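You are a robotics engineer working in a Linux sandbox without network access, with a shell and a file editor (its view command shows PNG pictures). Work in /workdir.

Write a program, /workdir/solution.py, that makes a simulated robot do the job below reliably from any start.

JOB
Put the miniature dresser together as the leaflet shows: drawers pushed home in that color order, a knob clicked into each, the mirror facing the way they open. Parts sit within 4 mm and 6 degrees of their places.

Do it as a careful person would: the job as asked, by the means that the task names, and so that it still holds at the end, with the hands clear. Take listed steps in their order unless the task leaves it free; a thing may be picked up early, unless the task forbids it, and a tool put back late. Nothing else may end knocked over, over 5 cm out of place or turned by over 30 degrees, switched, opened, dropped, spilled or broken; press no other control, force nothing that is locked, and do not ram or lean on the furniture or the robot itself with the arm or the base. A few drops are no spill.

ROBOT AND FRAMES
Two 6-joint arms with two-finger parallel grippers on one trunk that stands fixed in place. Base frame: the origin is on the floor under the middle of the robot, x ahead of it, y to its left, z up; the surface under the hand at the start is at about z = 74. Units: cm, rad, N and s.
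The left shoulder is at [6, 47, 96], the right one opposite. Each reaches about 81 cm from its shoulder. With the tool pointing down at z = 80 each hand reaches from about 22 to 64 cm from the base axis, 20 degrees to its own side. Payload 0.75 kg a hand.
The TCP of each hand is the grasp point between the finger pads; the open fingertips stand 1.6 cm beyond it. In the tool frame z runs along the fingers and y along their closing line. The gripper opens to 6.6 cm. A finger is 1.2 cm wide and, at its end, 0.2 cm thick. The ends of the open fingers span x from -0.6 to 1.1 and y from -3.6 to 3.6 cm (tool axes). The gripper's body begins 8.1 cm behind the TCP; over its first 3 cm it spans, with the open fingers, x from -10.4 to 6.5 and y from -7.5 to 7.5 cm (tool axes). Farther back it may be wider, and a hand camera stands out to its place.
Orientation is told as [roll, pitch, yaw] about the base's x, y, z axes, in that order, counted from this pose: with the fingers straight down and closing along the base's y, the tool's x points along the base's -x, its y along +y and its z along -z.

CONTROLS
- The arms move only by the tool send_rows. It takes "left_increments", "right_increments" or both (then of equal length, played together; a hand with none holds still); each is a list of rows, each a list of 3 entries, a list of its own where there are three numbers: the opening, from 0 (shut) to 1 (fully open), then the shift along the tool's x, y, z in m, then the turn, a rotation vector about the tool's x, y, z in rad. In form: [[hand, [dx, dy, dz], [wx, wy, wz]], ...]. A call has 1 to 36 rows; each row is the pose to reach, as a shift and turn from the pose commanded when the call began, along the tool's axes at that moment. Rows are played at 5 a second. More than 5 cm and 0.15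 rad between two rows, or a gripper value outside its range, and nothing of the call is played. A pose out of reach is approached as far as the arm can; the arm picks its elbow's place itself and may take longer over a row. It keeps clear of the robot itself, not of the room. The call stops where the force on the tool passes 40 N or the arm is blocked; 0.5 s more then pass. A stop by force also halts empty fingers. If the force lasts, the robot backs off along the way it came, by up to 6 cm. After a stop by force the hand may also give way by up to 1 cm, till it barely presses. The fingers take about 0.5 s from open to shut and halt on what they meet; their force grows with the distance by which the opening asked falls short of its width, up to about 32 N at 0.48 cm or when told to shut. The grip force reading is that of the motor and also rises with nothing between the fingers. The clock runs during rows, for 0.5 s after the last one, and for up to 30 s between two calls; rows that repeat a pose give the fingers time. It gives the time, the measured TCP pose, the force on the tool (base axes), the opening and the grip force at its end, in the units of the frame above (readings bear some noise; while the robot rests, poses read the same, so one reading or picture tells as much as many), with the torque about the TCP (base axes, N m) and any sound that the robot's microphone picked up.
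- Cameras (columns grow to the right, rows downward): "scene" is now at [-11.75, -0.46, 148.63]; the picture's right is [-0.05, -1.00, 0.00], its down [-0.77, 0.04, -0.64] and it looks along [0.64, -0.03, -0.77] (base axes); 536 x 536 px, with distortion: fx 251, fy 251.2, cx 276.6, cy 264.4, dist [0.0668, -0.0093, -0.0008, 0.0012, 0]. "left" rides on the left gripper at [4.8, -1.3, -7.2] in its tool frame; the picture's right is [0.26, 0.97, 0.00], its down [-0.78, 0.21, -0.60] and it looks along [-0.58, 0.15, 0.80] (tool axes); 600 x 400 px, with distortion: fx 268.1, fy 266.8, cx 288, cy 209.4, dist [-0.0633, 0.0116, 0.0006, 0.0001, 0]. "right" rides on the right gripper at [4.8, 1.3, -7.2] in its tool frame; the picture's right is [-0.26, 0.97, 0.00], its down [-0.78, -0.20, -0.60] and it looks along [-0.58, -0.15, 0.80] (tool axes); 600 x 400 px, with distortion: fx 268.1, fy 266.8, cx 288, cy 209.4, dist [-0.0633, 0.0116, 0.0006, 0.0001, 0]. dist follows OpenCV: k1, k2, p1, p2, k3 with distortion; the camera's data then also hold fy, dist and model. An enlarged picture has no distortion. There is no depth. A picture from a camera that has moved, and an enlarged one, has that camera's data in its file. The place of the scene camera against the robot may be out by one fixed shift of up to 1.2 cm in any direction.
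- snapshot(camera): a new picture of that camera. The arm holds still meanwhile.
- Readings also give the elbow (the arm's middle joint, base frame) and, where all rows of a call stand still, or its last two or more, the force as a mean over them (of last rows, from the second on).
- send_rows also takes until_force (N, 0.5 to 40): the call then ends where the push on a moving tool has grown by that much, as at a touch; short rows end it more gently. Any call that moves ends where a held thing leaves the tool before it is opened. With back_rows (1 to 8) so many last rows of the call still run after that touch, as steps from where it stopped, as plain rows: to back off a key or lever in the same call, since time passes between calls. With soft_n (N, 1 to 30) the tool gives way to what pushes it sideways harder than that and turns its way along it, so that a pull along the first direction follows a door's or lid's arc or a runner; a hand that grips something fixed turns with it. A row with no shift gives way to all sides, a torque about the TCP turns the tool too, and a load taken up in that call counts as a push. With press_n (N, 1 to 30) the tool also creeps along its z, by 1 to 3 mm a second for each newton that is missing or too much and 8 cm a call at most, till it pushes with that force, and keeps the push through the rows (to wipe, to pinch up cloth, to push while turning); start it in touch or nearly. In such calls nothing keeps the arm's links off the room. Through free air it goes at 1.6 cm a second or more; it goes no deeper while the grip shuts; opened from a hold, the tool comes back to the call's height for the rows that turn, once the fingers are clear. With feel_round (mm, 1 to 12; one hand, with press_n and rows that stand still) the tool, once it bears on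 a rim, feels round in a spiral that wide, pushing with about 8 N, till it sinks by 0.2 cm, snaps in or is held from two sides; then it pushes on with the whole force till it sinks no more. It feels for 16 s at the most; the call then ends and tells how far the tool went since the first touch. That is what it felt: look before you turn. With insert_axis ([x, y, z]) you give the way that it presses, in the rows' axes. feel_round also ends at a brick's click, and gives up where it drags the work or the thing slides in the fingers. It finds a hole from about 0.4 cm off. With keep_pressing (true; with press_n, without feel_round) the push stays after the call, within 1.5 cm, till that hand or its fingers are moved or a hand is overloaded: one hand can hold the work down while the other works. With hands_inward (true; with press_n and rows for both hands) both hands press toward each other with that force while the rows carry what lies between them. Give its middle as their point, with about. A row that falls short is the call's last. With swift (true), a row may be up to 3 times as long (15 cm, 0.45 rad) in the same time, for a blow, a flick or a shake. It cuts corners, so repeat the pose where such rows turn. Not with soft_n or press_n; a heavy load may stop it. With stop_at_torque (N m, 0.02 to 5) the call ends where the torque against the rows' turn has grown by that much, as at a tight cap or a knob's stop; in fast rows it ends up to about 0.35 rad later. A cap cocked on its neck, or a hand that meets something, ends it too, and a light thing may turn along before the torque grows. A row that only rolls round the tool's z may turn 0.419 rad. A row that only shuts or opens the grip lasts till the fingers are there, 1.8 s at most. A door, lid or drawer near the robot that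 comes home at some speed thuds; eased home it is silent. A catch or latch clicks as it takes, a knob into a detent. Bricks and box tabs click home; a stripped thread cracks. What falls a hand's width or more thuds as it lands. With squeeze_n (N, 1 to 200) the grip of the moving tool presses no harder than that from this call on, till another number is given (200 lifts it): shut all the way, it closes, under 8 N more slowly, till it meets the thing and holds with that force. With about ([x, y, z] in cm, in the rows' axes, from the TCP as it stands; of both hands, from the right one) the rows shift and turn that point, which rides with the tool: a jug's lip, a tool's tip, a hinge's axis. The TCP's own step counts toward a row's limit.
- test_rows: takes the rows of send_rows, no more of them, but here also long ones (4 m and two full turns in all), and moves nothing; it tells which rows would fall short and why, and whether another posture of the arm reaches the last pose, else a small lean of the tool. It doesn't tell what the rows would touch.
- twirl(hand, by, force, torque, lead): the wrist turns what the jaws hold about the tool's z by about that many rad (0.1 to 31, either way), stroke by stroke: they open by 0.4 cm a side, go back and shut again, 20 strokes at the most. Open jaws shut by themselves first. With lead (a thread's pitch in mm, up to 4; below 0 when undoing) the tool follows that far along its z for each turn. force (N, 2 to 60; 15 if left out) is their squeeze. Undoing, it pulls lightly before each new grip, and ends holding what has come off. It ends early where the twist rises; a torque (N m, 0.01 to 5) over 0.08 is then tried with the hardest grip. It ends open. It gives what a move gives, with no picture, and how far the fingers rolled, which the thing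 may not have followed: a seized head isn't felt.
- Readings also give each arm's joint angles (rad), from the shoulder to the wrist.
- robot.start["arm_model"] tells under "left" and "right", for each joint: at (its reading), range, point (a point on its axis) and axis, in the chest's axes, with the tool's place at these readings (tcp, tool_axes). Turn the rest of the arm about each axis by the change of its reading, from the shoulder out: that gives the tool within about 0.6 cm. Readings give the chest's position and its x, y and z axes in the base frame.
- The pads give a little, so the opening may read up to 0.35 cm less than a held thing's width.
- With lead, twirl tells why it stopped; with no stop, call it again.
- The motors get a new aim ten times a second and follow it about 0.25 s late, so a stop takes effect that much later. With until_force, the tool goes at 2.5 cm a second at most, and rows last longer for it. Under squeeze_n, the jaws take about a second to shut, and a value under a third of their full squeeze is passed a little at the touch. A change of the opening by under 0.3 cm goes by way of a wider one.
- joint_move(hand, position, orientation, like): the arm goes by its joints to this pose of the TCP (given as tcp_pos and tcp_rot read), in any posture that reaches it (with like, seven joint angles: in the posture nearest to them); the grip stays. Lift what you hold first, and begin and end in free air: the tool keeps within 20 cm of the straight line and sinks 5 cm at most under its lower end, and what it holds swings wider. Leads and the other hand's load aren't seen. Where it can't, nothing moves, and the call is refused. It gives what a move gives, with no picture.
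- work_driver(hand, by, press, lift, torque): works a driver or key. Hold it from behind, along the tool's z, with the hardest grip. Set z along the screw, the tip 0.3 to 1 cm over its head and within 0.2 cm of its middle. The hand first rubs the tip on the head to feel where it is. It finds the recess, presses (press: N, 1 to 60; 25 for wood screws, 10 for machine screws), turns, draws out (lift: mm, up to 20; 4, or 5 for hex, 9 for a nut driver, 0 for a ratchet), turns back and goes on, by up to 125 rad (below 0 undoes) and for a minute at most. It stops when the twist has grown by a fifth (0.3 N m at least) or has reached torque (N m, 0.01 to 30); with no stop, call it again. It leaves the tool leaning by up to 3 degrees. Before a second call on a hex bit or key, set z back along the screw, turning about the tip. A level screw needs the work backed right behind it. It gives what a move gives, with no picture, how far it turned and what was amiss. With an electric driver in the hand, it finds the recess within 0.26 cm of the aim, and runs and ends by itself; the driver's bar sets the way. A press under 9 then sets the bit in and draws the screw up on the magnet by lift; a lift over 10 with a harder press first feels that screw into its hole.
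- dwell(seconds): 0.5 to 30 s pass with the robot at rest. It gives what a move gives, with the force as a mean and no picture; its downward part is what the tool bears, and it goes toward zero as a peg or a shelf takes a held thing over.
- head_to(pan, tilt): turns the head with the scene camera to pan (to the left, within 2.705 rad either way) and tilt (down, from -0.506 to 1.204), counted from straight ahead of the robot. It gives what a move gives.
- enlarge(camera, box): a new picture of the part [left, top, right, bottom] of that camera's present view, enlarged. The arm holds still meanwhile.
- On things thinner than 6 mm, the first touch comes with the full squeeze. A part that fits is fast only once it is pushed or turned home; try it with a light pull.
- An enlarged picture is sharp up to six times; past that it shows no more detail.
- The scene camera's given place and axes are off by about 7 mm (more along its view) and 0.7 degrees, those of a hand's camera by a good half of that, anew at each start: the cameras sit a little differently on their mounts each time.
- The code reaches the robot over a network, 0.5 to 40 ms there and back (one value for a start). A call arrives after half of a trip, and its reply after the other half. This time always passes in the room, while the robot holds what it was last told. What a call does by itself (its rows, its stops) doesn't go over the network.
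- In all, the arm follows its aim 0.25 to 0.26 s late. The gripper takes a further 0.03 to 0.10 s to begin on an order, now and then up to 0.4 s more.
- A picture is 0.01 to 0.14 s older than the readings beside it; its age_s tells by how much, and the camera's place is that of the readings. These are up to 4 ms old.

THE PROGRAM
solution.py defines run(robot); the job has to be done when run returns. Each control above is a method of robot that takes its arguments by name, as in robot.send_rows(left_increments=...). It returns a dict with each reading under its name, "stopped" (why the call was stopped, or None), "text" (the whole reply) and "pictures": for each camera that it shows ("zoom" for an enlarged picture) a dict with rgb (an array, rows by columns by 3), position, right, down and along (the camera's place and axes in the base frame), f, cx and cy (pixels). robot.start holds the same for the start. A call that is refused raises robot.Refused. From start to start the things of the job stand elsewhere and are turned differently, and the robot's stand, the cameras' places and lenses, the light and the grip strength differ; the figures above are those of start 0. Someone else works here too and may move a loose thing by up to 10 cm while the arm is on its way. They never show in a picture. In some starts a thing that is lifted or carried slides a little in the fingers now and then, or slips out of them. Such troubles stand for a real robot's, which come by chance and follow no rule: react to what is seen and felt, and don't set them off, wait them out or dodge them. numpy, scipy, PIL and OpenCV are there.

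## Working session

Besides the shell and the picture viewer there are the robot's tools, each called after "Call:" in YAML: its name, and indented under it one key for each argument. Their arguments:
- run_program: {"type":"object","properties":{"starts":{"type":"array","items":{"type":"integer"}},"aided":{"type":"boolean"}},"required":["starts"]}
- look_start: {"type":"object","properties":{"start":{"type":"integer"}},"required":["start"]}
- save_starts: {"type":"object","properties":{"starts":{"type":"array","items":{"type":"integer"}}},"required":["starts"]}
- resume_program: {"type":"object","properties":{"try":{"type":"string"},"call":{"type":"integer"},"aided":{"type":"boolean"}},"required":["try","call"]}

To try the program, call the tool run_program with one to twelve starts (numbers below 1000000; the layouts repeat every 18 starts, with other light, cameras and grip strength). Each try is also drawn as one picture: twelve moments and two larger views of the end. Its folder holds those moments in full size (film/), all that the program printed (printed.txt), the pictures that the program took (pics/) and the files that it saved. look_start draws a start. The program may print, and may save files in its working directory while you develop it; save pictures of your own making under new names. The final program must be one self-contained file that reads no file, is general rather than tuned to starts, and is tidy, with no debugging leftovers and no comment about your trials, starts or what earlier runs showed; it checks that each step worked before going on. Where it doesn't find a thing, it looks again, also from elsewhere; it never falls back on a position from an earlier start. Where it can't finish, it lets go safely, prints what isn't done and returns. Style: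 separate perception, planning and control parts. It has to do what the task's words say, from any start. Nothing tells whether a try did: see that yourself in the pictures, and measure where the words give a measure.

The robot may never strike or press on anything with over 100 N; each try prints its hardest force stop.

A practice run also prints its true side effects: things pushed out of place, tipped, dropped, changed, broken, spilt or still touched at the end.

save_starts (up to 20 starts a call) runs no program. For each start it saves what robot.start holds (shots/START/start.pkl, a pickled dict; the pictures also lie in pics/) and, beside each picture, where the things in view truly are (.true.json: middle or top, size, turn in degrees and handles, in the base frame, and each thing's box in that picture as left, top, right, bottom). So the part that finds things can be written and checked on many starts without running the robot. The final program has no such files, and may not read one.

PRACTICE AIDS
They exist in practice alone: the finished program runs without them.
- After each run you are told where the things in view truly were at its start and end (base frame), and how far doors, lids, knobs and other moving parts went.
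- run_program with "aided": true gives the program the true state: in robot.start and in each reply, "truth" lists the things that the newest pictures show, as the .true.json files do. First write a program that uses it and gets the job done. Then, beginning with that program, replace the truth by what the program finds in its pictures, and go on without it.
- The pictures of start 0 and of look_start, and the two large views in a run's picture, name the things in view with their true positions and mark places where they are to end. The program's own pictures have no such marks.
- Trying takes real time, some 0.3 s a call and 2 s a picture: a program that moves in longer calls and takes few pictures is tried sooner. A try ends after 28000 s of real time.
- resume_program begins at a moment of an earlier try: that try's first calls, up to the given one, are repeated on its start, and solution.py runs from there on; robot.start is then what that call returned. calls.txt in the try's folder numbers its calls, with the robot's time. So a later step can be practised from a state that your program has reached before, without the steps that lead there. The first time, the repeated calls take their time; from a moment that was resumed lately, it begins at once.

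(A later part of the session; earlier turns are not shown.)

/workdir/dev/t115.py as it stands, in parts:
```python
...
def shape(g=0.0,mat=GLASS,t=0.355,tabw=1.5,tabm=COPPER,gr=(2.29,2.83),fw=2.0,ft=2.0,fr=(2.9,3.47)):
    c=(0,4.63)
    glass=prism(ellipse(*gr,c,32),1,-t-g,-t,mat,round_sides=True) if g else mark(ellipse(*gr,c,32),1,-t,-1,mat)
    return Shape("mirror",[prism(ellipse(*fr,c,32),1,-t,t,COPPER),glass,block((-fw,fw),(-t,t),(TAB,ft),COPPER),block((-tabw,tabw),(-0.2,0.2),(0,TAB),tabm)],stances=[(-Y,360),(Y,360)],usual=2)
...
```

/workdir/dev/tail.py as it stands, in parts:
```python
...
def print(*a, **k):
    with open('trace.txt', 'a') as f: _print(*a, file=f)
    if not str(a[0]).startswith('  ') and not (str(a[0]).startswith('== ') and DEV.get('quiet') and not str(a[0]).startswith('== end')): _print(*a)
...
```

Call:
run_program:
  starts: [84,85,86,87,88,89,90,91,92,93,94,95]

```text
start 84: the program ran to its end; ended at 1517 s after 333 calls; force stops 0; side effects: mini case is still touched; picture: runs/033_start84/film.png
truly, at the start (base frame, cm): miniature dresser middle [52.4, 2.5, 85.7], turned 99.0 degrees; shelf board middle [45.0, -13.7, 78.6], turned -90.0 degrees; shelf board middle [51.0, -13.7, 78.6], turned -90.0 degrees; shelf board middle [57.0, -13.7, 78.6], turned -90.0 degrees; dresser top middle [54.2, -28.7, 75.2], turned -1.0 degrees; oval mirror middle [39.0, -13.7, 78.3], turned -90.0 degrees; blue drawer middle [37.8, 6.7, 78.4], turned -62.0 degrees; teal drawer middle [58.6, 29.1, 78.4], turned 97.0 degrees; green drawer middle [43.3, 27.7, 78.4], turned 78.0 degrees; cream drawer middle [55.5, 16.8, 78.4], turned -90.0 degrees; copper knob middle [31.9, -26.6, 75.4], turned 8.0 degrees; copper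 knob middle [35.1, -31.8, 75.4], turned 7.0 degrees; copper knob middle [35.0, -2.0, 75.4], turned -67.0 degrees; copper knob middle [45.8, -23.0, 74.9], turned 89.0 degrees; leaflet middle [69.2, 20.3, 99.5], turned -90.0 degrees; door key middle [41.3, 42.5, 77.5], turned -90.0 degrees
truly, at the end (base frame, cm): miniature dresser middle [26.5, -0.9, 83.7], turned 146.0 degrees; shelf board middle [45.0, -13.7, 78.6], turned -90.0 degrees; shelf board middle [51.0, -13.7, 78.6], turned -90.0 degrees; shelf board middle [57.0, -13.7, 78.6], turned -90.0 degrees; dresser top middle [54.2, -28.7, 75.2], turned -1.0 degrees; oval mirror middle [39.0, -13.7, 78.3], turned -90.0 degrees; blue drawer middle [29.6, 17.5, 78.4], turned 90.0 degrees; teal drawer middle [58.6, 29.1, 78.4], turned 97.0 degrees; green drawer middle [43.3, 27.7, 78.4], turned 78.0 degrees; cream drawer middle [55.5, 16.8, 78.4], turned -90.0 degrees; copper knob middle [31.9, -26.6, 75.4], turned 8.0 degrees; copper knob middle [35.1, -31.8, 75.4], turned 7.0 degrees; copper knob middle [42.5, -30.7, 75.8], turned 1.0 degrees; copper knob middle [45.8, -23.0, 74.9], turned 89.0 degrees; door key middle [41.3, 42.5, 77.5], turned -90.0 degrees; thumb nut middle [38.0, 49.0, 74.8], turned 90.0 degrees
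lay the carcass down: the carcass is not where it was thought to be
lay the carcass down: the carcass is not to be found
lay the carcass down: the carcass is not to be found
lay the carcass down: the carcass is not to be found
lay the carcass down: the carcass is not to be found
lay the carcass down: the carcass is not to be found
lay the carcass down: the carcass is not to be found
Not done: lay the carcass down; fit shelf 1; fit shelf 2; fit shelf 3; stand the carcass up; push shelf 1 home; push shelf 2 home; push shelf 3 home; fit the top; fit the cream drawer; fit the green drawer; fit the teal drawer; fit the blue drawer; make sure of shelf 3; make sure of shelf 2; fit the blue drawer's knob; fit the teal drawer's knob; fit the green drawer's knob; fit the cream drawer's knob; fit the mirror
== end #333 t=1517 real=3041

start 85: the program ran to its end; ended at 1254 s after 724 calls; force stops 0; side effects: none; picture: runs/033_start85/film.png
truly, at the start (base frame, cm): miniature dresser middle [53.9, 7.2, 85.7], turned -87.0 degrees; shelf board middle [45.0, -8.7, 78.6], turned -90.0 degrees; shelf board middle [51.0, -8.7, 78.6], turned -90.0 degrees; shelf board middle [57.0, -8.7, 78.6], turned -90.0 degrees; dresser top middle [54.6, -23.5, 75.2], turned 0.0 degrees; oval mirror middle [39.0, -8.7, 78.3], turned -90.0 degrees; blue drawer middle [47.6, 21.5, 78.4], turned -156.0 degrees; teal drawer middle [47.3, 39.2, 78.4], turned -52.0 degrees; green drawer middle [32.8, 13.4, 78.4], turned -101.0 degrees; cream drawer middle [35.7, 29.6, 78.4], turned 55.0 degrees; copper knob middle [33.1, -26.9, 75.4], turned 135.0 degrees; copper knob middle [43.9, 6.3, 75.4], turned -4.0 degrees; copper knob middle [45.9, -26.3, 74.8], turned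 91.0 degrees; leaflet middle [69.2, 25.3, 99.5], turned -90.0 degrees
truly, at the end (base frame, cm): miniature dresser middle [45.9, 6.5, 85.7], turned -88.0 degrees; shelf board middle [45.6, 6.5, 82.7], turned -88.0 degrees; shelf board middle [45.7, 6.4, 87.4], turned -88.0 degrees; shelf board middle [45.5, 6.5, 92.1], turned -87.0 degrees; dresser top middle [45.9, 6.5, 97.8], turned -87.0 degrees; oval mirror middle [47.0, 6.6, 101.7], turned -87.0 degrees; blue drawer middle [45.6, 6.5, 80.3], turned -88.0 degrees; teal drawer middle [45.6, 6.5, 85.0], turned -88.0 degrees; green drawer middle [45.6, 6.5, 89.7], turned -88.0 degrees; cream drawer middle [45.7, 6.3, 94.4], turned -88.0 degrees; copper knob middle [40.6, 6.1, 94.4], turned -87.0 degrees; copper knob middle [40.6, 6.3, 85.0], turned 93.0 degrees; copper knob middle [40.6, 6.3, 80.3], turned 92.0 degrees; copper knob middle [40.6, 6.3, 89.7], turned 92.0 degrees; door key middle [41.3, 47.5, 77.5], turned -90.0 degrees; red t-shirt middle [41.6, -47.8, 77.4], its own corners (two of the hem, then the upper outer ends) [[32.8, -44.4, 74.2], [42.8, -57.1, 74.1], [45.2, -49.5, 74.1], [37.6, -39.3, 74.1]], the middle of its top edge [48.5, -43.3, 75.0], 21% lying open
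fit the blue drawer's knob: the knob is not where it was thought to be
The dresser is together.
== end #724 t=1254 real=2556

start 86: the program ran to its end; ended at 2033 s after 1228 calls; force stops 1, the hardest at 40 N; side effects: none; picture: runs/033_start86/film.png
truly, at the start (base frame, cm): miniature dresser middle [49.2, 9.8, 85.7], turned -85.0 degrees; shelf board middle [40.0, -8.7, 78.6], turned -90.0 degrees; shelf board middle [46.0, -8.7, 78.6], turned -90.0 degrees; shelf board middle [52.0, -8.7, 78.6], turned -90.0 degrees; dresser top middle [49.3, -23.4, 75.2], turned 3.0 degrees; oval mirror middle [34.0, -8.7, 78.3], turned -90.0 degrees; blue drawer middle [35.8, 20.0, 78.4], turned 7.0 degrees; teal drawer middle [47.0, 34.3, 78.4], turned 42.0 degrees; green drawer middle [34.3, 37.1, 78.4], turned -3.0 degrees; cream drawer middle [50.4, 21.1, 78.4], turned 179.0 degrees; copper knob middle [29.1, -9.7, 75.4], turned -172.0 degrees; copper knob middle [33.4, 6.3, 75.4], turned 146.0 degrees; copper knob middle [38.9, -28.6, 75.4], turned 91.0 degrees; copper knob middle [35.6, -17.1, 75.4], turned -25.0 degrees; leaflet middle [64.1, 25.3, 99.5], turned -90.0 degrees
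truly, at the end (base frame, cm): miniature dresser middle [47.6, 7.3, 85.7], turned -83.0 degrees; shelf board middle [47.3, 7.4, 82.7], turned -83.0 degrees; shelf board middle [47.3, 7.3, 87.4], turned -83.0 degrees; shelf board middle [47.3, 7.4, 92.1], turned 97.0 degrees; dresser top middle [47.5, 7.4, 97.8], turned -83.0 degrees; oval mirror middle [48.6, 7.5, 101.7], turned -84.0 degrees; blue drawer middle [47.3, 7.4, 80.3], turned -83.0 degrees; teal drawer middle [47.3, 7.4, 85.0], turned -83.0 degrees; green drawer middle [47.3, 7.4, 89.7], turned -83.0 degrees; cream drawer middle [47.3, 7.4, 94.4], turned -83.0 degrees; copper knob middle [42.3, 6.8, 89.7], turned -83.0 degrees; copper knob middle [42.3, 6.8, 85.0], turned -83.0 degrees; copper knob middle [42.3, 6.8, 80.3], turned 97.0 degrees; copper knob middle [42.3, 6.8, 94.4], turned 97.0 degrees; door key middle [36.2, 47.5, 77.5], turned -90.0 degrees; red t-shirt middle [36.6, -47.8, 77.4], its own corners (two of the hem, then the upper outer ends) [[27.8, -44.4, 74.2], [37.8, -57.1, 74.1], [40.2, -49.5, 74.1], [32.6, -39.3, 74.1]], the middle of its top edge [43.5, -43.2, 75.0], 21% lying open
fit shelf 3: the shelf does not go home
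fit shelf 3: the shelf does not go in
fit shelf 3: the shelf does not go in
fit shelf 3: the shelf does not go in
fit the mirror: the left arm stopped: stopped in row 21 (left hand): the force on the tool passed its limit at 40 N (the readings are from after the stop); the commanded pose is now the measured one
The dresser is together.
== end #1228 t=2033 real=3960

start 87: the program ran to its end; ended at 1092 s after 290 calls; force stops 1, the hardest at 40 N; side effects: mini case is still touched; picture: runs/033_start87/film.png
truly, at the start (base frame, cm): miniature dresser middle [52.6, 3.3, 85.7], turned 93.0 degrees; shelf board middle [45.0, -13.7, 78.6], turned -90.0 degrees; shelf board middle [51.0, -13.7, 78.6], turned -90.0 degrees; shelf board middle [57.0, -13.7, 78.6], turned -90.0 degrees; dresser top middle [52.9, -28.2, 75.2], turned -4.0 degrees; oval mirror middle [39.0, -13.7, 78.3], turned -90.0 degrees; blue drawer middle [36.5, -0.1, 78.4], turned -125.0 degrees; teal drawer middle [58.5, 19.0, 78.4], turned -85.0 degrees; green drawer middle [45.6, 30.0, 78.4], turned 34.0 degrees; cream drawer middle [45.6, 19.2, 78.4], turned 20.0 degrees; copper knob middle [37.5, -25.7, 75.8], turned 90.0 degrees; copper knob middle [40.1, -21.7, 75.4], turned -116.0 degrees; copper knob middle [36.0, -14.4, 75.4], turned 38.0 degrees; copper knob middle [44.4, 3.3, 75.4], turned 2.0 degrees
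truly, at the end (base frame, cm): miniature dresser middle [25.2, 3.8, 82.0], turned -180.0 degrees; shelf board middle [45.0, -13.7, 78.6], turned -90.0 degrees; shelf board middle [51.0, -13.7, 78.6], turned -90.0 degrees; shelf board middle [57.0, -13.7, 78.6], turned -90.0 degrees; dresser top middle [52.9, -28.2, 75.2], turned -4.0 degrees; oval mirror middle [39.0, -13.7, 78.3], turned -90.0 degrees; blue drawer middle [29.9, -12.6, 78.4], turned -90.0 degrees; teal drawer middle [58.5, 19.0, 78.4], turned -85.0 degrees; green drawer middle [45.6, 30.0, 78.4], turned 34.0 degrees; cream drawer middle [45.6, 19.2, 78.4], turned 20.0 degrees; copper knob middle [37.5, -25.7, 75.8], turned 90.0 degrees; copper knob middle [40.1, -21.7, 75.4], turned -116.0 degrees; copper knob middle [36.0, -14.4, 75.4], turned 38.0 degrees; copper knob middle [42.6, -25.7, 75.8], turned 93.0 degrees; door key middle [41.3, 42.5, 77.5], turned -90.0 degrees; thumb nut middle [38.0, 49.0, 74.8], turned 90.0 degrees
lay the carcass down: the carcass is not where it was thought to be
lay the carcass down: the carcass is not to be found
lay the carcass down: the carcass is not to be found
lay the carcass down: no way to move the carcass
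lay the carcass down: no way to move the carcass
lay the carcass down: no way to move the carcass
lay the carcass down: the carcass is not to be found
Not done: lay the carcass down; fit shelf 1; fit shelf 2; fit shelf 3; stand the carcass up; push shelf 1 home; push shelf 2 home; push shelf 3 home; fit the top; fit the cream drawer; fit the green drawer; fit the teal drawer; fit the blue drawer; make sure of shelf 3; make sure of shelf 2; fit the blue drawer's knob; fit the teal drawer's knob; fit the green drawer's knob; fit the cream drawer's knob; fit the mirror
== end #290 t=1091 real=2527

start 88: the program ran to its end; ended at 1194 s after 666 calls; force stops 0; side effects: none; picture: runs/033_start88/film.png
truly, at the start (base frame, cm): miniature dresser middle [38.3, 1.7, 85.7], turned -119.0 degrees; shelf board middle [40.0, -18.7, 78.6], turned -90.0 degrees; shelf board middle [46.0, -18.7, 78.6], turned -90.0 degrees; shelf board middle [52.0, -18.7, 78.6], turned -90.0 degrees; dresser top middle [46.3, -38.8, 75.2], turned 177.0 degrees; oval mirror middle [34.0, -18.7, 78.3], turned -90.0 degrees; blue drawer middle [29.9, 27.1, 78.4], turned -79.0 degrees; teal drawer middle [34.0, 14.5, 78.4], turned -1.0 degrees; green drawer middle [46.7, 26.4, 78.4], turned 9.0 degrees; cream drawer middle [52.8, 3.9, 78.4], turned 40.0 degrees; copper knob middle [30.3, -25.7, 75.4], turned 170.0 degrees; copper knob middle [27.6, -39.4, 75.4], turned -100.0 degrees; copper knob middle [27.2, -35.2, 75.4], turned -75.0 degrees; copper knob middle [27.2, -12.0, 75.4], turned -129.0 degrees; leaflet middle [64.2, 15.3, 99.5], turned -90.0 degrees; door key middle [36.3, 37.5, 77.5], turned -90.0 degrees
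truly, at the end (base frame, cm): miniature dresser middle [46.4, -2.5, 85.7], turned -90.0 degrees; shelf board middle [46.1, -2.4, 82.7], turned 90.0 degrees; shelf board middle [46.0, -2.4, 87.4], turned -90.0 degrees; shelf board middle [46.0, -2.4, 92.1], turned -90.0 degrees; dresser top middle [46.3, -2.4, 97.8], turned -90.0 degrees; oval mirror middle [47.5, -2.5, 101.7], turned -90.0 degrees; blue drawer middle [46.0, -2.4, 80.3], turned -90.0 degrees; teal drawer middle [46.1, -2.4, 85.0], turned -90.0 degrees; green drawer middle [46.1, -2.4, 89.7], turned -90.0 degrees; cream drawer middle [46.1, -2.4, 94.4], turned -90.0 degrees; copper knob middle [41.1, -2.4, 89.7], turned 90.0 degrees; copper knob middle [41.1, -2.4, 94.4], turned 90.0 degrees; copper knob middle [41.0, -2.4, 80.3], turned -90.0 degrees; copper knob middle [41.1, -2.4, 85.0], turned 90.0 degrees; door key middle [36.3, 37.5, 77.5], turned -90.0 degrees; thumb nut middle [33.0, 44.0, 74.8], turned 90.0 degrees
stand the carcass up: the cream has shifted in the fingers
fit the teal drawer's knob: the knob does not click into the teal drawer
The dresser is together.
== end #666 t=1194 real=2514

start 89: the program ran to its end; ended at 1350 s after 726 calls; force stops 0; side effects: none; picture: runs/033_start89/film.png
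truly, at the start (base frame, cm): miniature dresser middle [52.0, 7.3, 85.7], turned -73.0 degrees; shelf board middle [45.0, -13.7, 78.6], turned -90.0 degrees; shelf board middle [51.0, -13.7, 78.6], turned -90.0 degrees; shelf board middle [57.0, -13.7, 78.6], turned -90.0 degrees; dresser top middle [54.5, -28.4, 75.2], turned 0.0 degrees; oval mirror middle [39.0, -13.7, 78.3], turned -90.0 degrees; blue drawer middle [37.6, 15.3, 78.4], turned 120.0 degrees; teal drawer middle [51.3, 32.5, 78.4], turned 118.0 degrees; green drawer middle [35.0, 32.7, 78.4], turned -50.0 degrees; cream drawer middle [53.9, 20.8, 78.4], turned -164.0 degrees; copper knob middle [33.2, -5.8, 75.4], turned 116.0 degrees; copper knob middle [32.3, -25.0, 75.4], turned 115.0 degrees; copper knob middle [34.1, -16.8, 75.4], turned -157.0 degrees; copper knob middle [34.2, 5.8, 75.4], turned -74.0 degrees; leaflet middle [69.3, 17.6, 99.5], turned -90.0 degrees; door key middle [41.2, 42.5, 77.5], turned -90.0 degrees
truly, at the end (base frame, cm): miniature dresser middle [43.7, 2.4, 85.7], turned -92.0 degrees; shelf board middle [43.4, 2.4, 82.7], turned -92.0 degrees; shelf board middle [43.4, 2.4, 87.4], turned -92.0 degrees; shelf board middle [43.4, 2.4, 92.1], turned -92.0 degrees; dresser top middle [43.6, 2.4, 97.8], turned -92.0 degrees; oval mirror middle [44.7, 2.4, 101.7], turned -91.0 degrees; blue drawer middle [43.4, 2.5, 80.3], turned -92.0 degrees; teal drawer middle [43.4, 2.5, 85.0], turned -92.0 degrees; green drawer middle [43.4, 2.5, 89.7], turned -92.0 degrees; cream drawer middle [43.4, 2.5, 94.4], turned -92.0 degrees; copper knob middle [38.4, 2.6, 94.4], turned 88.0 degrees; copper knob middle [38.4, 2.6, 85.0], turned 88.0 degrees; copper knob middle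 [38.4, 2.6, 80.3], turned 88.0 degrees; copper knob middle [38.4, 2.6, 89.7], turned -92.0 degrees; door key middle [41.2, 42.5, 77.5], turned -90.0 degrees; red t-shirt middle [41.6, -52.8, 77.4], its own corners (two of the hem, then the upper outer ends) [[32.8, -49.4, 74.2], [42.8, -62.1, 74.1], [45.2, -54.5, 74.1], [37.6, -44.3, 74.1]], the middle of its top edge [48.5, -48.2, 75.0], 21% lying open
The dresser is together.
== end #726 t=1350 real=2842

start 90: the program ran to its end; ended at 1204 s after 667 calls; force stops 0; side effects: none; picture: runs/033_start90/film.png
truly, at the start (base frame, cm): miniature dresser middle [37.4, 2.5, 85.7], turned -9.0 degrees; shelf board middle [40.0, -18.7, 78.6], turned -90.0 degrees; shelf board middle [46.0, -18.7, 78.6], turned -90.0 degrees; shelf board middle [52.0, -18.7, 78.6], turned -90.0 degrees; dresser top middle [48.5, -33.8, 75.2], turned -2.0 degrees; oval mirror middle [34.0, -18.7, 78.3], turned -90.0 degrees; blue drawer middle [33.8, 16.3, 78.4], turned 115.0 degrees; teal drawer middle [53.1, 27.4, 78.4], turned 60.0 degrees; green drawer middle [40.1, 28.6, 78.4], turned 42.0 degrees; cream drawer middle [45.0, 14.9, 78.4], turned -36.0 degrees; copper knob middle [37.0, -27.2, 75.4], turned 13.0 degrees; copper knob middle [32.5, -35.7, 75.8], turned 90.0 degrees; copper knob middle [27.4, -33.9, 75.4], turned -15.0 degrees; leaflet middle [64.2, 15.3, 99.5], turned -90.0 degrees; door key middle [36.3, 37.5, 77.5], turned -90.0 degrees
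truly, at the end (base frame, cm): miniature dresser middle [47.1, -0.1, 85.7], turned -88.0 degrees; shelf board middle [46.8, -0.1, 82.7], turned 92.0 degrees; shelf board middle [46.8, -0.1, 87.4], turned -88.0 degrees; shelf board middle [46.8, -0.1, 92.1], turned -88.0 degrees; dresser top middle [47.1, -0.1, 97.8], turned -88.0 degrees; oval mirror middle [48.3, 0.0, 101.7], turned -89.0 degrees; blue drawer middle [46.9, 0.0, 80.3], turned -88.0 degrees; teal drawer middle [46.9, 0.0, 85.0], turned -88.0 degrees; green drawer middle [46.9, -0.1, 89.7], turned -88.0 degrees; cream drawer middle [46.9, 0.0, 94.4], turned -88.0 degrees; copper knob middle [41.8, -0.2, 89.7], turned 92.0 degrees; copper knob middle [41.8, -0.2, 94.4], turned 92.0 degrees; copper knob middle [41.8, -0.2, 80.3], turned -88.0 degrees; copper knob middle [41.8, -0.2, 85.0], turned 92.0 degrees; door key middle [36.3, 37.5, 77.5], turned -90.0 degrees; thumb nut middle [33.0, 44.0, 74.8], turned 90.0 degrees
fit the teal drawer: the teal has shifted in the fingers
fit the mirror: the mirror does not go home
The dresser is together.
== end #667 t=1203 real=2630

start 91: the program ran to its end; ended at 1156 s after 675 calls; force stops 0; side effects: none; picture: runs/033_start91/film.png
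truly, at the start (base frame, cm): miniature dresser middle [49.8, -2.2, 85.7], turned -90.0 degrees; shelf board middle [40.0, -18.7, 78.6], turned -90.0 degrees; shelf board middle [46.0, -18.7, 78.6], turned -90.0 degrees; shelf board middle [52.0, -18.7, 78.6], turned -90.0 degrees; dresser top middle [49.4, -32.7, 75.2], turned -2.0 degrees; oval mirror middle [34.0, -18.7, 78.3], turned -90.0 degrees; blue drawer middle [40.3, 14.9, 78.4], turned -176.0 degrees; teal drawer middle [48.6, 23.1, 78.4], turned -8.0 degrees; green drawer middle [33.3, 26.4, 78.4], turned -172.0 degrees; cream drawer middle [53.3, 12.2, 78.4], turned -102.0 degrees; copper knob middle [27.9, -29.1, 75.4], turned 157.0 degrees; copper knob middle [36.3, -40.7, 75.4], turned -108.0 degrees; copper knob middle [36.4, -0.8, 75.4], turned -36.0 degrees; copper knob middle [29.0, -16.3, 75.4], turned 127.0 degrees; leaflet middle [64.1, 13.9, 99.5], turned -90.0 degrees; door key middle [36.2, 37.5, 77.5], turned -90.0 degrees
truly, at the end (base frame, cm): miniature dresser middle [46.7, -3.5, 85.7], turned -88.0 degrees; shelf board middle [46.4, -3.5, 82.7], turned 92.0 degrees; shelf board middle [46.4, -3.5, 87.4], turned -88.0 degrees; shelf board middle [46.3, -3.5, 92.1], turned -88.0 degrees; dresser top middle [46.6, -3.6, 97.8], turned -88.0 degrees; oval mirror middle [47.7, -3.6, 101.7], turned -87.0 degrees; blue drawer middle [46.4, -3.5, 80.3], turned -88.0 degrees; teal drawer middle [46.4, -3.4, 85.0], turned -88.0 degrees; green drawer middle [46.4, -3.6, 89.7], turned -88.0 degrees; cream drawer middle [46.4, -3.4, 94.4], turned -88.0 degrees; copper knob middle [41.3, -3.7, 89.7], turned 92.0 degrees; copper knob middle [41.4, -3.7, 80.3], turned -88.0 degrees; copper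 knob middle [41.4, -3.6, 94.4], turned 92.0 degrees; copper knob middle [41.4, -3.6, 85.0], turned 92.0 degrees; door key middle [36.2, 37.5, 77.5], turned -90.0 degrees; thumb nut middle [33.0, 44.0, 74.8], turned 90.0 degrees
The dresser is together.
== end #675 t=1155 real=2245

start 92: the program ran to its end; ended at 1156 s after 669 calls; force stops 0; side effects: none; picture: runs/033_start92/film.png
truly, at the start (base frame, cm): miniature dresser middle [49.8, -12.2, 85.7], turned -90.0 degrees; shelf board middle [40.0, -28.7, 78.6], turned -90.0 degrees; shelf board middle [46.0, -28.7, 78.6], turned -90.0 degrees; shelf board middle [52.0, -28.7, 78.6], turned -90.0 degrees; dresser top middle [49.5, -43.4, 75.2], turned 0.0 degrees; oval mirror middle [34.0, -28.7, 78.3], turned -90.0 degrees; blue drawer middle [35.7, 15.0, 78.4], turned -90.0 degrees; teal drawer middle [50.6, 15.7, 78.4], turned 76.0 degrees; green drawer middle [30.2, -2.3, 78.4], turned 117.0 degrees; cream drawer middle [45.8, 2.2, 78.4], turned -31.0 degrees; copper knob middle [29.5, -25.7, 75.4], turned -25.0 degrees; copper knob middle [37.5, -16.1, 75.4], turned 32.0 degrees; copper knob middle [27.5, -31.6, 75.4], turned -159.0 degrees; leaflet middle [64.2, 5.3, 99.5], turned -90.0 degrees; door key middle [36.3, 27.5, 77.5], turned -90.0 degrees; thumb nut middle [33.0, 34.0, 74.8], turned 90.0 degrees
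truly, at the end (base frame, cm): miniature dresser middle [46.2, -5.2, 85.7], turned -90.0 degrees; shelf board middle [45.9, -5.2, 82.7], turned 90.0 degrees; shelf board middle [45.9, -5.1, 87.4], turned 90.0 degrees; shelf board middle [45.9, -5.1, 92.1], turned -90.0 degrees; dresser top middle [46.1, -5.2, 97.8], turned -90.0 degrees; oval mirror middle [47.3, -5.2, 101.7], turned -89.0 degrees; blue drawer middle [45.9, -5.1, 80.3], turned -90.0 degrees; teal drawer middle [45.9, -5.1, 85.0], turned -90.0 degrees; green drawer middle [45.9, -5.1, 89.7], turned -90.0 degrees; cream drawer middle [45.9, -5.1, 94.4], turned -90.0 degrees; copper knob middle [40.9, -5.1, 85.0], turned -90.0 degrees; copper knob middle [40.9, -5.1, 80.3], turned -90.0 degrees; copper knob middle [40.9, -5.1, 94.4], turned 90.0 degrees; copper knob middle [40.9, -5.1, 89.7], turned 90.0 degrees; thumb nut middle [33.0, 39.5, 74.8], turned 90.0 degrees; door key middle [36.3, 27.5, 77.5], turned -90.0 degrees
fit the top: the top is not where it was thought to be
The dresser is together.
== end #669 t=1155 real=2283

start 93: the program ran to its end; ended at 1150 s after 694 calls; force stops 0; side effects: none; picture: runs/033_start93/film.png
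truly, at the start (base frame, cm): miniature dresser middle [55.3, -8.7, 85.7], turned -93.0 degrees; shelf board middle [45.0, -23.7, 78.6], turned -90.0 degrees; shelf board middle [51.0, -23.7, 78.6], turned -90.0 degrees; shelf board middle [57.0, -23.7, 78.6], turned -90.0 degrees; dresser top middle [53.2, -42.1, 75.2], turned -163.0 degrees; oval mirror middle [39.0, -23.7, 78.3], turned -90.0 degrees; blue drawer middle [42.0, 20.4, 78.4], turned 111.0 degrees; teal drawer middle [50.0, 4.0, 78.4], turned 2.0 degrees; green drawer middle [57.6, 19.2, 78.4], turned 99.0 degrees; cream drawer middle [45.8, -6.8, 78.4], turned 92.0 degrees; copper knob middle [42.1, -32.2, 75.4], turned -130.0 degrees; copper knob middle [37.5, -40.7, 75.8], turned 90.0 degrees; copper knob middle [32.0, -38.3, 75.4], turned 56.0 degrees; copper knob middle [36.8, -11.4, 75.4], turned 109.0 degrees; door key middle [41.3, 32.5, 77.5], turned -90.0 degrees; leaflet middle [69.2, 10.3, 99.5], turned -90.0 degrees
truly, at the end (base frame, cm): miniature dresser middle [47.6, -8.0, 85.7], turned -101.0 degrees; shelf board middle [47.3, -7.9, 82.7], turned 79.0 degrees; shelf board middle [47.2, -8.0, 87.4], turned -101.0 degrees; shelf board middle [47.2, -7.9, 92.1], turned -101.0 degrees; dresser top middle [47.5, -8.0, 97.8], turned -101.0 degrees; oval mirror middle [48.6, -8.3, 101.7], turned -101.0 degrees; blue drawer middle [47.4, -7.8, 80.3], turned -101.0 degrees; teal drawer middle [47.3, -7.8, 85.0], turned -101.0 degrees; green drawer middle [47.4, -7.9, 89.7], turned -101.0 degrees; cream drawer middle [47.4, -7.9, 94.4], turned -101.0 degrees; copper knob middle [42.4, -6.9, 85.0], turned -101.0 degrees; copper knob middle [42.4, -6.9, 94.4], turned -101.0 degrees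; copper knob middle [42.4, -6.9, 80.3], turned 79.0 degrees; copper knob middle [42.4, -6.9, 89.7], turned 79.0 degrees; door key middle [41.3, 32.5, 77.5], turned -90.0 degrees; thumb nut middle [38.0, 39.0, 74.8], turned 90.0 degrees
fit the cream drawer's knob: the knob does not click into the cream drawer
The dresser is together.
== end #694 t=1149 real=2298

start 94: the program ran to its end; ended at 1210 s after 712 calls; force stops 0; side effects: none; picture: runs/033_start94/film.png
truly, at the start (base frame, cm): miniature dresser middle [44.7, 0.5, 85.7], turned 92.0 degrees; shelf board middle [40.0, -13.7, 78.6], turned -90.0 degrees; shelf board middle [46.0, -13.7, 78.6], turned -90.0 degrees; shelf board middle [52.0, -13.7, 78.6], turned -90.0 degrees; dresser top middle [49.5, -28.4, 75.2], turned 0.0 degrees; oval mirror middle [34.0, -13.7, 78.3], turned -90.0 degrees; blue drawer middle [35.9, 16.8, 78.4], turned -178.0 degrees; teal drawer middle [46.0, 25.6, 78.4], turned 81.0 degrees; green drawer middle [34.9, 33.2, 78.4], turned -125.0 degrees; cream drawer middle [51.6, 11.9, 78.4], turned -171.0 degrees; copper knob middle [30.3, 9.9, 75.4], turned 65.0 degrees; copper knob middle [28.1, -31.6, 75.4], turned -76.0 degrees; copper knob middle [32.5, -2.6, 75.4], turned 136.0 degrees; leaflet middle [64.1, 20.3, 99.5], turned -90.0 degrees
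truly, at the end (base frame, cm): miniature dresser middle [45.4, 2.2, 85.7], turned -89.0 degrees; shelf board middle [45.1, 2.3, 82.7], turned -89.0 degrees; shelf board middle [45.1, 2.2, 87.4], turned -89.0 degrees; shelf board middle [45.1, 2.2, 92.1], turned -89.0 degrees; dresser top middle [45.3, 2.2, 97.8], turned -89.0 degrees; oval mirror middle [46.5, 2.2, 101.7], turned -89.0 degrees; blue drawer middle [45.1, 2.3, 80.3], turned -89.0 degrees; teal drawer middle [45.1, 2.3, 85.0], turned -89.0 degrees; green drawer middle [45.1, 2.3, 89.7], turned -89.0 degrees; cream drawer middle [45.1, 2.3, 94.4], turned -89.0 degrees; copper knob middle [40.1, 2.2, 85.0], turned 91.0 degrees; copper knob middle [40.1, 2.2, 80.3], turned -89.0 degrees; copper knob middle [40.1, 2.2, 89.7], turned 91.0 degrees; copper knob middle [40.1, 2.2, 94.4], turned -89.0 degrees; door key middle [36.2, 42.5, 77.5], turned -90.0 degrees; red t-shirt middle [36.6, -52.8, 77.4], its own corners (two of the hem, then the upper outer ends) [[27.8, -49.4, 74.2], [37.8, -62.1, 74.1], [40.2, -54.5, 74.1], [32.6, -44.3, 74.1]], the middle of its top edge [43.5, -48.2, 75.0], 21% lying open
The dresser is together.
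== end #712 t=1210 real=2478

start 95: the program ran to its end; ended at 1355 s after 766 calls; force stops 0; side effects: none; picture: runs/033_start95/film.png
truly, at the start (base frame, cm): miniature dresser middle [50.0, 1.8, 85.7], turned -88.0 degrees; shelf board middle [40.0, -13.7, 78.6], turned -90.0 degrees; shelf board middle [46.0, -13.7, 78.6], turned -90.0 degrees; shelf board middle [52.0, -13.7, 78.6], turned -90.0 degrees; dresser top middle [48.5, -29.8, 75.2], turned -5.0 degrees; oval mirror middle [34.0, -13.7, 78.3], turned -90.0 degrees; blue drawer middle [39.3, 2.6, 78.4], turned 109.0 degrees; teal drawer middle [51.9, 31.5, 78.4], turned -84.0 degrees; green drawer middle [33.2, 20.6, 78.4], turned -89.0 degrees; cream drawer middle [52.1, 13.5, 78.4], turned -12.0 degrees; copper knob middle [27.3, -30.2, 75.4], turned 20.0 degrees; copper knob middle [33.8, -22.1, 74.8], turned -178.0 degrees; copper knob middle [26.7, 6.7, 75.4], turned -89.0 degrees; leaflet middle [64.1, 20.3, 99.5], turned -90.0 degrees; door key middle [36.2, 42.5, 77.5], turned -90.0 degrees
truly, at the end (base frame, cm): miniature dresser middle [46.0, 1.4, 85.7], turned -87.0 degrees; shelf board middle [45.7, 1.4, 82.7], turned -87.0 degrees; shelf board middle [45.7, 1.4, 87.4], turned -87.0 degrees; shelf board middle [45.7, 1.4, 92.1], turned -87.0 degrees; dresser top middle [45.9, 1.3, 97.8], turned -87.0 degrees; oval mirror middle [47.0, 1.4, 101.7], turned -86.0 degrees; blue drawer middle [45.7, 1.5, 80.3], turned -87.0 degrees; teal drawer middle [45.7, 1.5, 85.0], turned -87.0 degrees; green drawer middle [45.7, 1.5, 89.7], turned -87.0 degrees; cream drawer middle [45.7, 1.5, 94.4], turned -87.0 degrees; copper knob middle [40.7, 1.2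, 80.3], turned -88.0 degrees; copper knob middle [40.7, 1.2, 94.4], turned -87.0 degrees; copper knob middle [40.7, 1.2, 85.0], turned -87.0 degrees; copper knob middle [40.7, 1.2, 89.7], turned -87.0 degrees; door key middle [36.2, 42.5, 77.5], turned -90.0 degrees; red t-shirt middle [36.6, -52.8, 77.4], its own corners (two of the hem, then the upper outer ends) [[27.8, -49.4, 74.2], [37.8, -62.1, 74.1], [40.2, -54.5, 74.1], [32.6, -44.3, 74.1]], the middle of its top edge [43.5, -48.2, 75.0], 21% lying open
stand the carcass up: the left arm stopped: stopped in row 19 (left hand): the held thing left the tool; the commanded pose is now the measured one
stand the carcass up: the left arm stopped: stopped in row 17 (left hand): the held thing left the tool; the commanded pose is now the measured one
fit the top: the right arm stopped: stopped in row 7 (right hand): the held thing left the tool; the commanded pose is now the measured one
The dresser is together.
== end #766 t=1355 real=2662
```

```bash
cd /workdir; for s in 84 87; do echo ---- $s; grep -nE "^==|^fit|^lay|^stand|FAIL|WIDE|STOP|REACH|TEXT|plan|fingers|found|look|survey" runs/033_start$s/trace.txt | cut -c1-220 | sed -n '18,75p'; done
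```

```text
---- 84
21:   #22 look r 0.85/244 hand 0.88 3.4  2.9s 
22:   #24 look r 0.88/636 hand 0.39 0.4  2.5s 
23:   #26 look r 0.90/411 hand 0.42 0.7  2.0s 
24:   #28 look r 0.89/484 hand 0.04 0.3  2.1s 
25:   #32 survey missing [] moved [] 5.9s
26:== 1 lay the carcass down  #32 t=61 real=111
27:   plan blue left last=True from [38.  6. 82.] along [ 0.08 -0.35 -0.94] to [31. 16. 82.] along [ 0.09  0.34 -0.94] cam [-0.03  0.94  0.34] 1.0s
28:   #34 look l 0.92/177 hand 0.31 0.2 | blue q0.86 0.13 0.3  1.7s 
29:   #37 fingers (0,) -> 3.85
30:   #42 look l 0.88/309 0.73/150 hand 0.15 0.5 | blue q0.72 0.17 0.9  3.1s 
31:   #44 fingers (5.8,) -> 5.85
32:   #46 look l 0.86/324 hand 0.09 0.2 | blue q0.86 0.17 0.3  1.9s 
33:   #50 survey missing [] moved [] 5.0s
34:   plan knob right last=True from [36. -3. 77.] along [ 0.07  0.16 -0.98] to [ 43. -32.  78.] along [-0.12  0.12 -0.98] cam [ 0.69 -0.7  -0.17] 7.4s
35:   #52 look r 0.87/281 hand 0.18 0.7 | knob q0.87 0.04 0.2  1.9s 
36:   #54 look r 0.88/285 hand 0.03 0.0 | knob q0.88 0.00 0.1  1.5s 
37:   #57 fingers (0,) -> 1.55
38:   #61 look r 0.83/423 0.90/571 hand 0.11 0.5 | knob q0.85 0.07 0.2 | holder q0.80 0.04 0.4  3.3s 
41:   #64 look r 0.82/311 0.91/555 hand 0.04 0.0 | knob q0.85 0.00 0.1 | holder q0.82 0.01 0.1  3.4s 
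49:   #71 fingers (3.0,) -> 2.95
50:   #76 survey missing [] moved [] 4.4s
51:   plan carcass left last=False from [49.  1. 96.] along [ 0.11 -0.7  -0.71] to [31. -3. 96.] along [ 0.61 -0.35 -0.71] cam [-0.61  0.35 -0.71] 0.4s
52:   #78 look l 0.86/254 hand 0.07 0.2 | carcass q0.75 0.03 0.1  1.4s 
53:   #81 fingers (0,) -> 0.45
54:   #84 look l 0.84/227 0.82/418 hand 0.17 0.4 | carcass q0.69 0.30 0.8  15.4s 
55:   #87 look l 0.85/231 0.81/411 hand 0.03 0.1 | carcass q0.73 0.03 0.1  5.1s 
56:   #90 fingers (2.6,) -> 2.58
57:   #93 look l FAIL hand 0.00 0.0 | carcass q0.00 0.00 0.0  11.7s 
58:lay the carcass down: the carcass is not where it was thought to be
59:== 1 lay the carcass down  #93 t=160 real=298 c50
60:   #99 survey missing ['carcass'] moved [] 37.2s
61:   #102 survey missing ['carcass'] moved [] 73.1s
62:   #104 look l 0.88/311 hand 0.09 0.3  3.3s 
63:   #106 look l 0.87/366 hand 0.14 0.4  2.6s 
64:   #109 look l 0.97/100 hand 0.14 0.2  2.0s 
65:   #111 look l 0.84/222 hand 0.09 0.3  3.6s 
66:   #114 look r 0.81/316 hand 0.21 0.3  2.7s 
67:   #117 look l 0.85/240 hand 0.04 0.2  1.7s 
68:   #120 look r 0.88/226 hand 0.06 0.2  2.5s 
69:   #123 look l 0.75/179 hand 0.10 0.3  1.9s 
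70:   #125 look l 0.90/374 hand 0.15 0.4  2.6s 
71:   #127 look l 0.79/121 hand 0.04 0.4  1.4s 
72:   #129 look l 0.94/101 hand 0.12 0.3  2.2s 
73:   #131 look l FAIL hand 0.00 0.0  1.9s 
74:lay the carcass down: the carcass is not to be found
75:== 1 lay the carcass down  #132 t=394 real=796 c51
76:   #138 survey missing ['carcass'] moved [] 41.4s
77:   #141 survey missing ['carcass'] moved [] 72.3s
78:   #143 look l 0.86/285 hand 0.11 0.3  2.3s 
79:   #145 look l 0.87/369 hand 0.11 0.3  1.5s 
80:   #148 look l 0.97/97 hand 0.10 0.3  1.8s 
81:   #150 look l 0.84/220 hand 0.10 0.4  2.5s 
82:   #153 look r 0.80/317 hand 0.17 0.3  1.2s 
83:   #156 look l 0.82/253 hand 0.05 0.2  1.8s 
84:   #159 look r 0.88/228 hand 0.05 0.2  1.4s 
85:   #162 look l 0.75/184 hand 0.06 0.3  1.5s 
86:   #164 look l 0.91/365 hand 0.16 0.3  2.6s 
87:   #166 look l 0.70/97 hand 0.08 0.3  1.6s 
---- 87
22:   #25 look r 0.80/496 hand 0.56 1.7  2.4s 
23:   #28 look r 0.80/469 hand 0.25 0.8  2.1s 
24:   #30 look r 0.82/654 hand 0.11 0.2  2.3s 
25:   #33 look r 0.81/500 hand 0.09 0.4  3.2s 
27:   #34 found knob [44.6  2.5 75.4] z[-0. -0.  1.] x[ 1.   -0.02  0.  ]
28:   #38 survey missing [] moved [] 4.9s
29:== 1 lay the carcass down  #38 t=77 real=132
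30:   plan blue right last=True from [37. -1. 82.] along [ 0.12  0.33 -0.94] to [ 31. -13.  82.] along [-0.09  0.34 -0.94] cam [-0.03 -0.94 -0.34] 0.5s
31:   #40 look r 0.86/408 hand 0.20 0.5 | blue q0.90 0.03 0.1  1.9s 
32:   #43 fingers (0,) -> 3.78
33:   #47 look r 0.76/396 0.84/391 hand 0.02 0.2 | blue q0.75 0.08 0.5  3.8s 
34:   #49 fingers (5.8,) -> 5.80
35:   #51 look r 0.85/419 hand 0.04 0.1 | blue q0.88 0.12 0.5  1.5s 
36:   #55 survey missing [] moved [] 4.9s
37:   plan knob right last=True from [44.  2. 77.] along [ 0.6   0.24 -0.77] to [ 43. -27.  78.] along [-0.25  0.59 -0.77] cam [ 0.3  -0.71 -0.64] 16.4s
38:   #57 look r 0.79/339 hand 0.20 0.5 | knob q0.78 0.06 0.0  2.0s 
39:   #60 fingers (0,) -> 1.56
40:   #64 look r 0.85/627 0.90/626 hand 0.15 0.5 | knob q0.76 0.11 0.3 | holder q0.92 0.03 0.1  4.0s 
43:   #67 look r 0.83/545 0.90/609 hand 0.00 0.1 | knob q0.75 0.01 0.4 | holder q0.88 0.01 0.3  3.3s 
51:   #74 fingers (3.0,) -> 3.04
52:   #79 survey missing [] moved [] 3.9s
53:   plan carcass left last=False from [48.  3. 96.] along [ 0.05 -0.71 -0.71] to [31. -2. 96.] along [ 0.61 -0.35 -0.71] cam [-0.61  0.35 -0.71] 0.9s
54:   #81 look l 0.83/265 hand 0.06 0.2 | carcass q0.80 0.03 0.1  1.4s 
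55:   #84 fingers (0,) -> 0.46
56:   #87 look l 0.80/228 0.86/492 hand 0.05 0.2 | carcass q0.73 0.27 0.8  3.6s 
57:   #90 look l 0.82/237 0.88/529 hand 0.02 0.0 | carcass q0.74 0.01 0.0  2.7s 
58:   #93 fingers (2.6,) -> 2.56
59:   #96 look l FAIL hand 0.00 0.0 | carcass q0.00 0.00 0.0  11.7s 
60:lay the carcass down: the carcass is not where it was thought to be
61:== 1 lay the carcass down  #96 t=163 real=301 c50
64:   #104 survey missing ['blue', 'carcass', 'knob'] moved [] 97.8s
68:   #110 survey missing ['blue', 'carcass', 'knob'] moved [] 128.4s
69:   #112 look l 0.85/293 hand 0.13 0.2  3.8s 
70:   #114 look l 0.86/362 hand 0.12 0.2  1.9s 
75:   #120 look l 0.97/136 hand 0.05 0.2  1.4s 
76:   #123 look r 0.88/158 hand 0.11 0.4  2.0s 
78:   #127 look l 0.83/126 hand 0.05 0.1  1.7s 
81:   #131 look l 0.85/205 hand 0.10 0.2  1.4s 
82:   #134 look r 0.88/216 hand 0.07 0.2  2.2s 
83:   #137 look l FAIL hand 0.00 0.0  1.8s 
84:   #140 look l 0.86/358 hand 0.04 0.2  2.4s 
88:   #144 STOP stopped in row 28 (left hand): the force on the tool passed its limit at 40 N (the readings are from after the stop); the commanded pose is now the measured one
89:   #146 look l 0.86/189 hand 0.04 0.1  3.0s 
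90:lay the carcass down: the carcass is not to be found
91:== 1 lay the carcass down  #146 t=412 real=943 c51
92:   #152 found blue [ 30.4 -13.5  78.5] z[1.   0.01 0.  ] x[ 0.01 -1.    0.  ]
94:   #153 survey missing ['carcass', 'knob'] moved [] 54.1s
97:   #158 survey missing ['carcass', 'knob'] moved [] 68.1s
98:   #160 look l 0.83/292 hand 0.09 0.1  1.6s 
99:   #162 look l 0.84/384 hand 0.05 0.3  1.7s 
104:   #168 look l 0.97/135 hand 0.05 0.1  1.2s 
109:   #174 look l 0.76/265 hand 0.09 0.3  1.9s 
110:   #177 look r 0.86/194 hand 0.08 0.1  1.8s 
111:   #180 look l 0.83/115 hand 0.03 0.1  1.4s 
113:   #183 look l 0.84/205 hand 0.06 0.1  2.1s 
116:   #187 look l 0.86/230 hand 0.11 0.2  1.7s 
118:   #188 found knob [ 36.5 -15.2  75.4] z[-0. -0.  1.] x[ 1. -0.  0.]
119:   #190 look l FAIL hand 0.00 0.0  1.7s 
```

View /workdir/runs/033_start84/film.png

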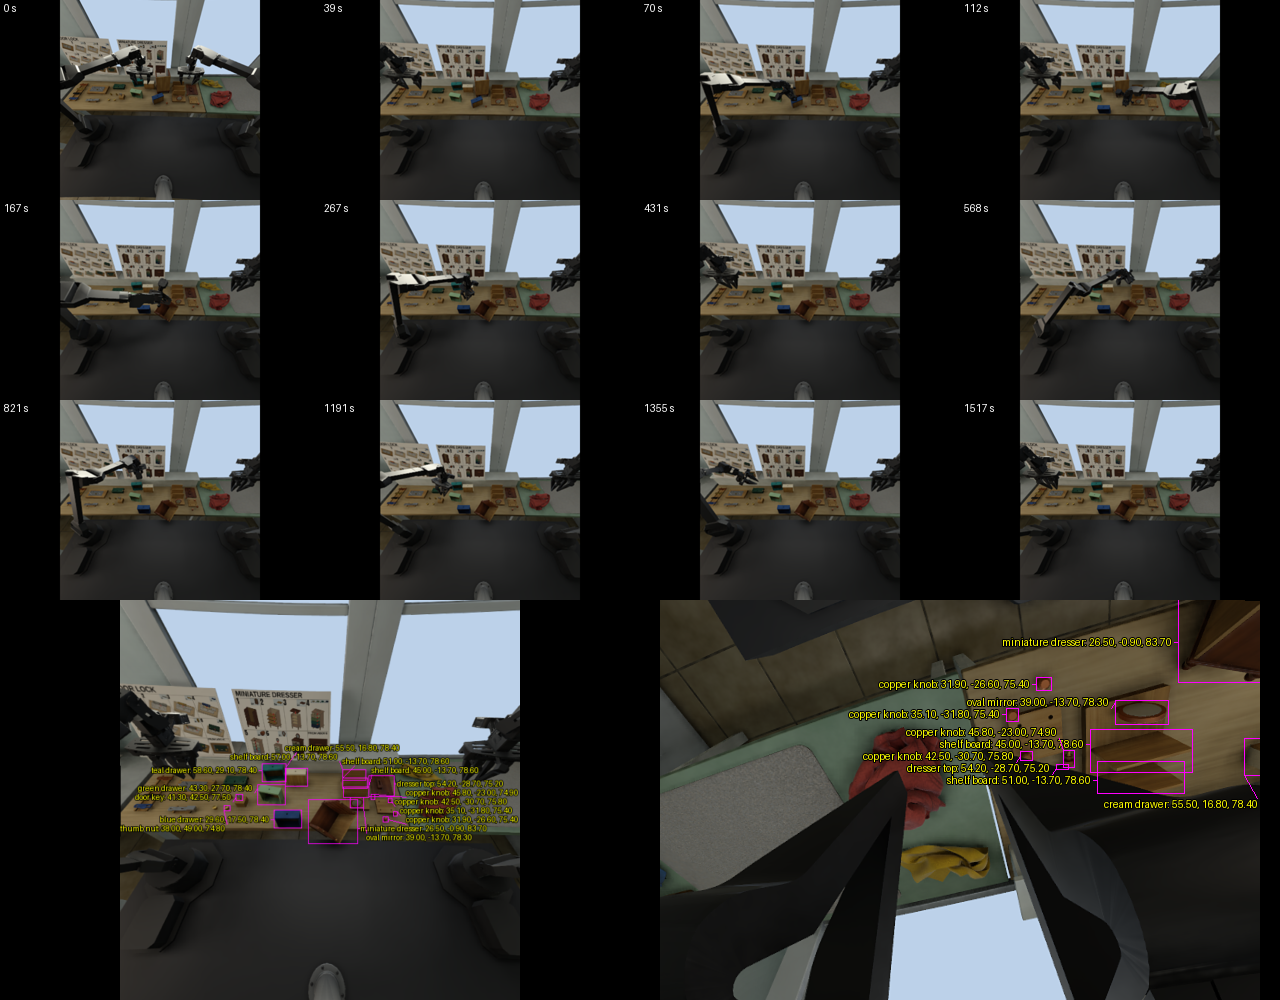

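```bash
cd /workdir && python - <<'E'
import cv2,numpy as np
ims=[cv2.imread(f'runs/033_start84/l{n:04d}.jpg') for n in (84,87,93)]+[cv2.imread(f'runs/033_start87/l{n:04d}.jpg') for n in (90,96)]
W=max(i.shape[1] for i in ims)
ims=[np.pad(i,((0,0),(0,W-i.shape[1]),(0,0))) for i in ims]
cv2.imwrite('v/a.png',np.vstack(ims)); print(W)
E
grep -n "CARCASS = \|def carcass\|feet\|FOOT\|foot" src/b_shapes.py; sed -n '/^def carcass_shape/,/^def /p' src/b_shapes.py | head -40
```

```text
1000
107:def carcass_shape():
def carcass_shape():
    pieces = [prism(rounded(6.68, 5.08, 0.3, steps=1), 2, 3.56, FLOOR, MAHOGANY),
              block((-WALL_OUT, WALL_OUT), (BACK, BACK + 0.5), (FLOOR, CROWN), OAK)]
    cuts = [FLOOR] + [z + way * GROOVE_WIDTH / 2 for z in GROOVES for way in (-1, 1)] + [CROWN]
    leg = [(0, 0.6), (0.37, 0.75), (0.79, 0.5), (2.16, 0.91), (2.88, 0.63), (3.56, 0.89)]
    for side in (-1, 1):
        pieces.append(block((side * 5.83, side * WALL_OUT), (FRONT, BACK), (FLOOR, CROWN), MAHOGANY))
        pieces += [block((side * WALL_IN, side * 5.83), (FRONT, BACK), cuts[k:k + 2], MAHOGANY) for k in (0, 2, 4, 6)]
        for y in (-LEG_Y, LEG_Y):
            pieces += lathe(leg, MAHOGANY, (side * 5.6, y), 10)
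    for spot in DOWELS:
        pieces += lathe([(CROWN, 0.31), (CROWN + 0.4, 0.31), (CROWN + 0.77, 0.14)], OAK, spot, 10)
    return Shape("carcass", pieces, [((-6.7, -5.1, 0), (6.7, 5.1, FLOOR)), ((-WALL_OUT, BACK, FLOOR), (WALL_OUT, BACK + 0.5, CROWN)),
                                     ((-WALL_OUT, FRONT, FLOOR), (-WALL_IN, BACK, CROWN + 0.5)),
                                     ((WALL_IN, FRONT, FLOOR), (WALL_OUT, BACK, CROWN + 0.5))],
                 stances=[(up, 360) for up in (Z, -Y, X, -X, Y)], paints=(MAHOGANY, OAK))


def drawer_shape(name, paint):
```

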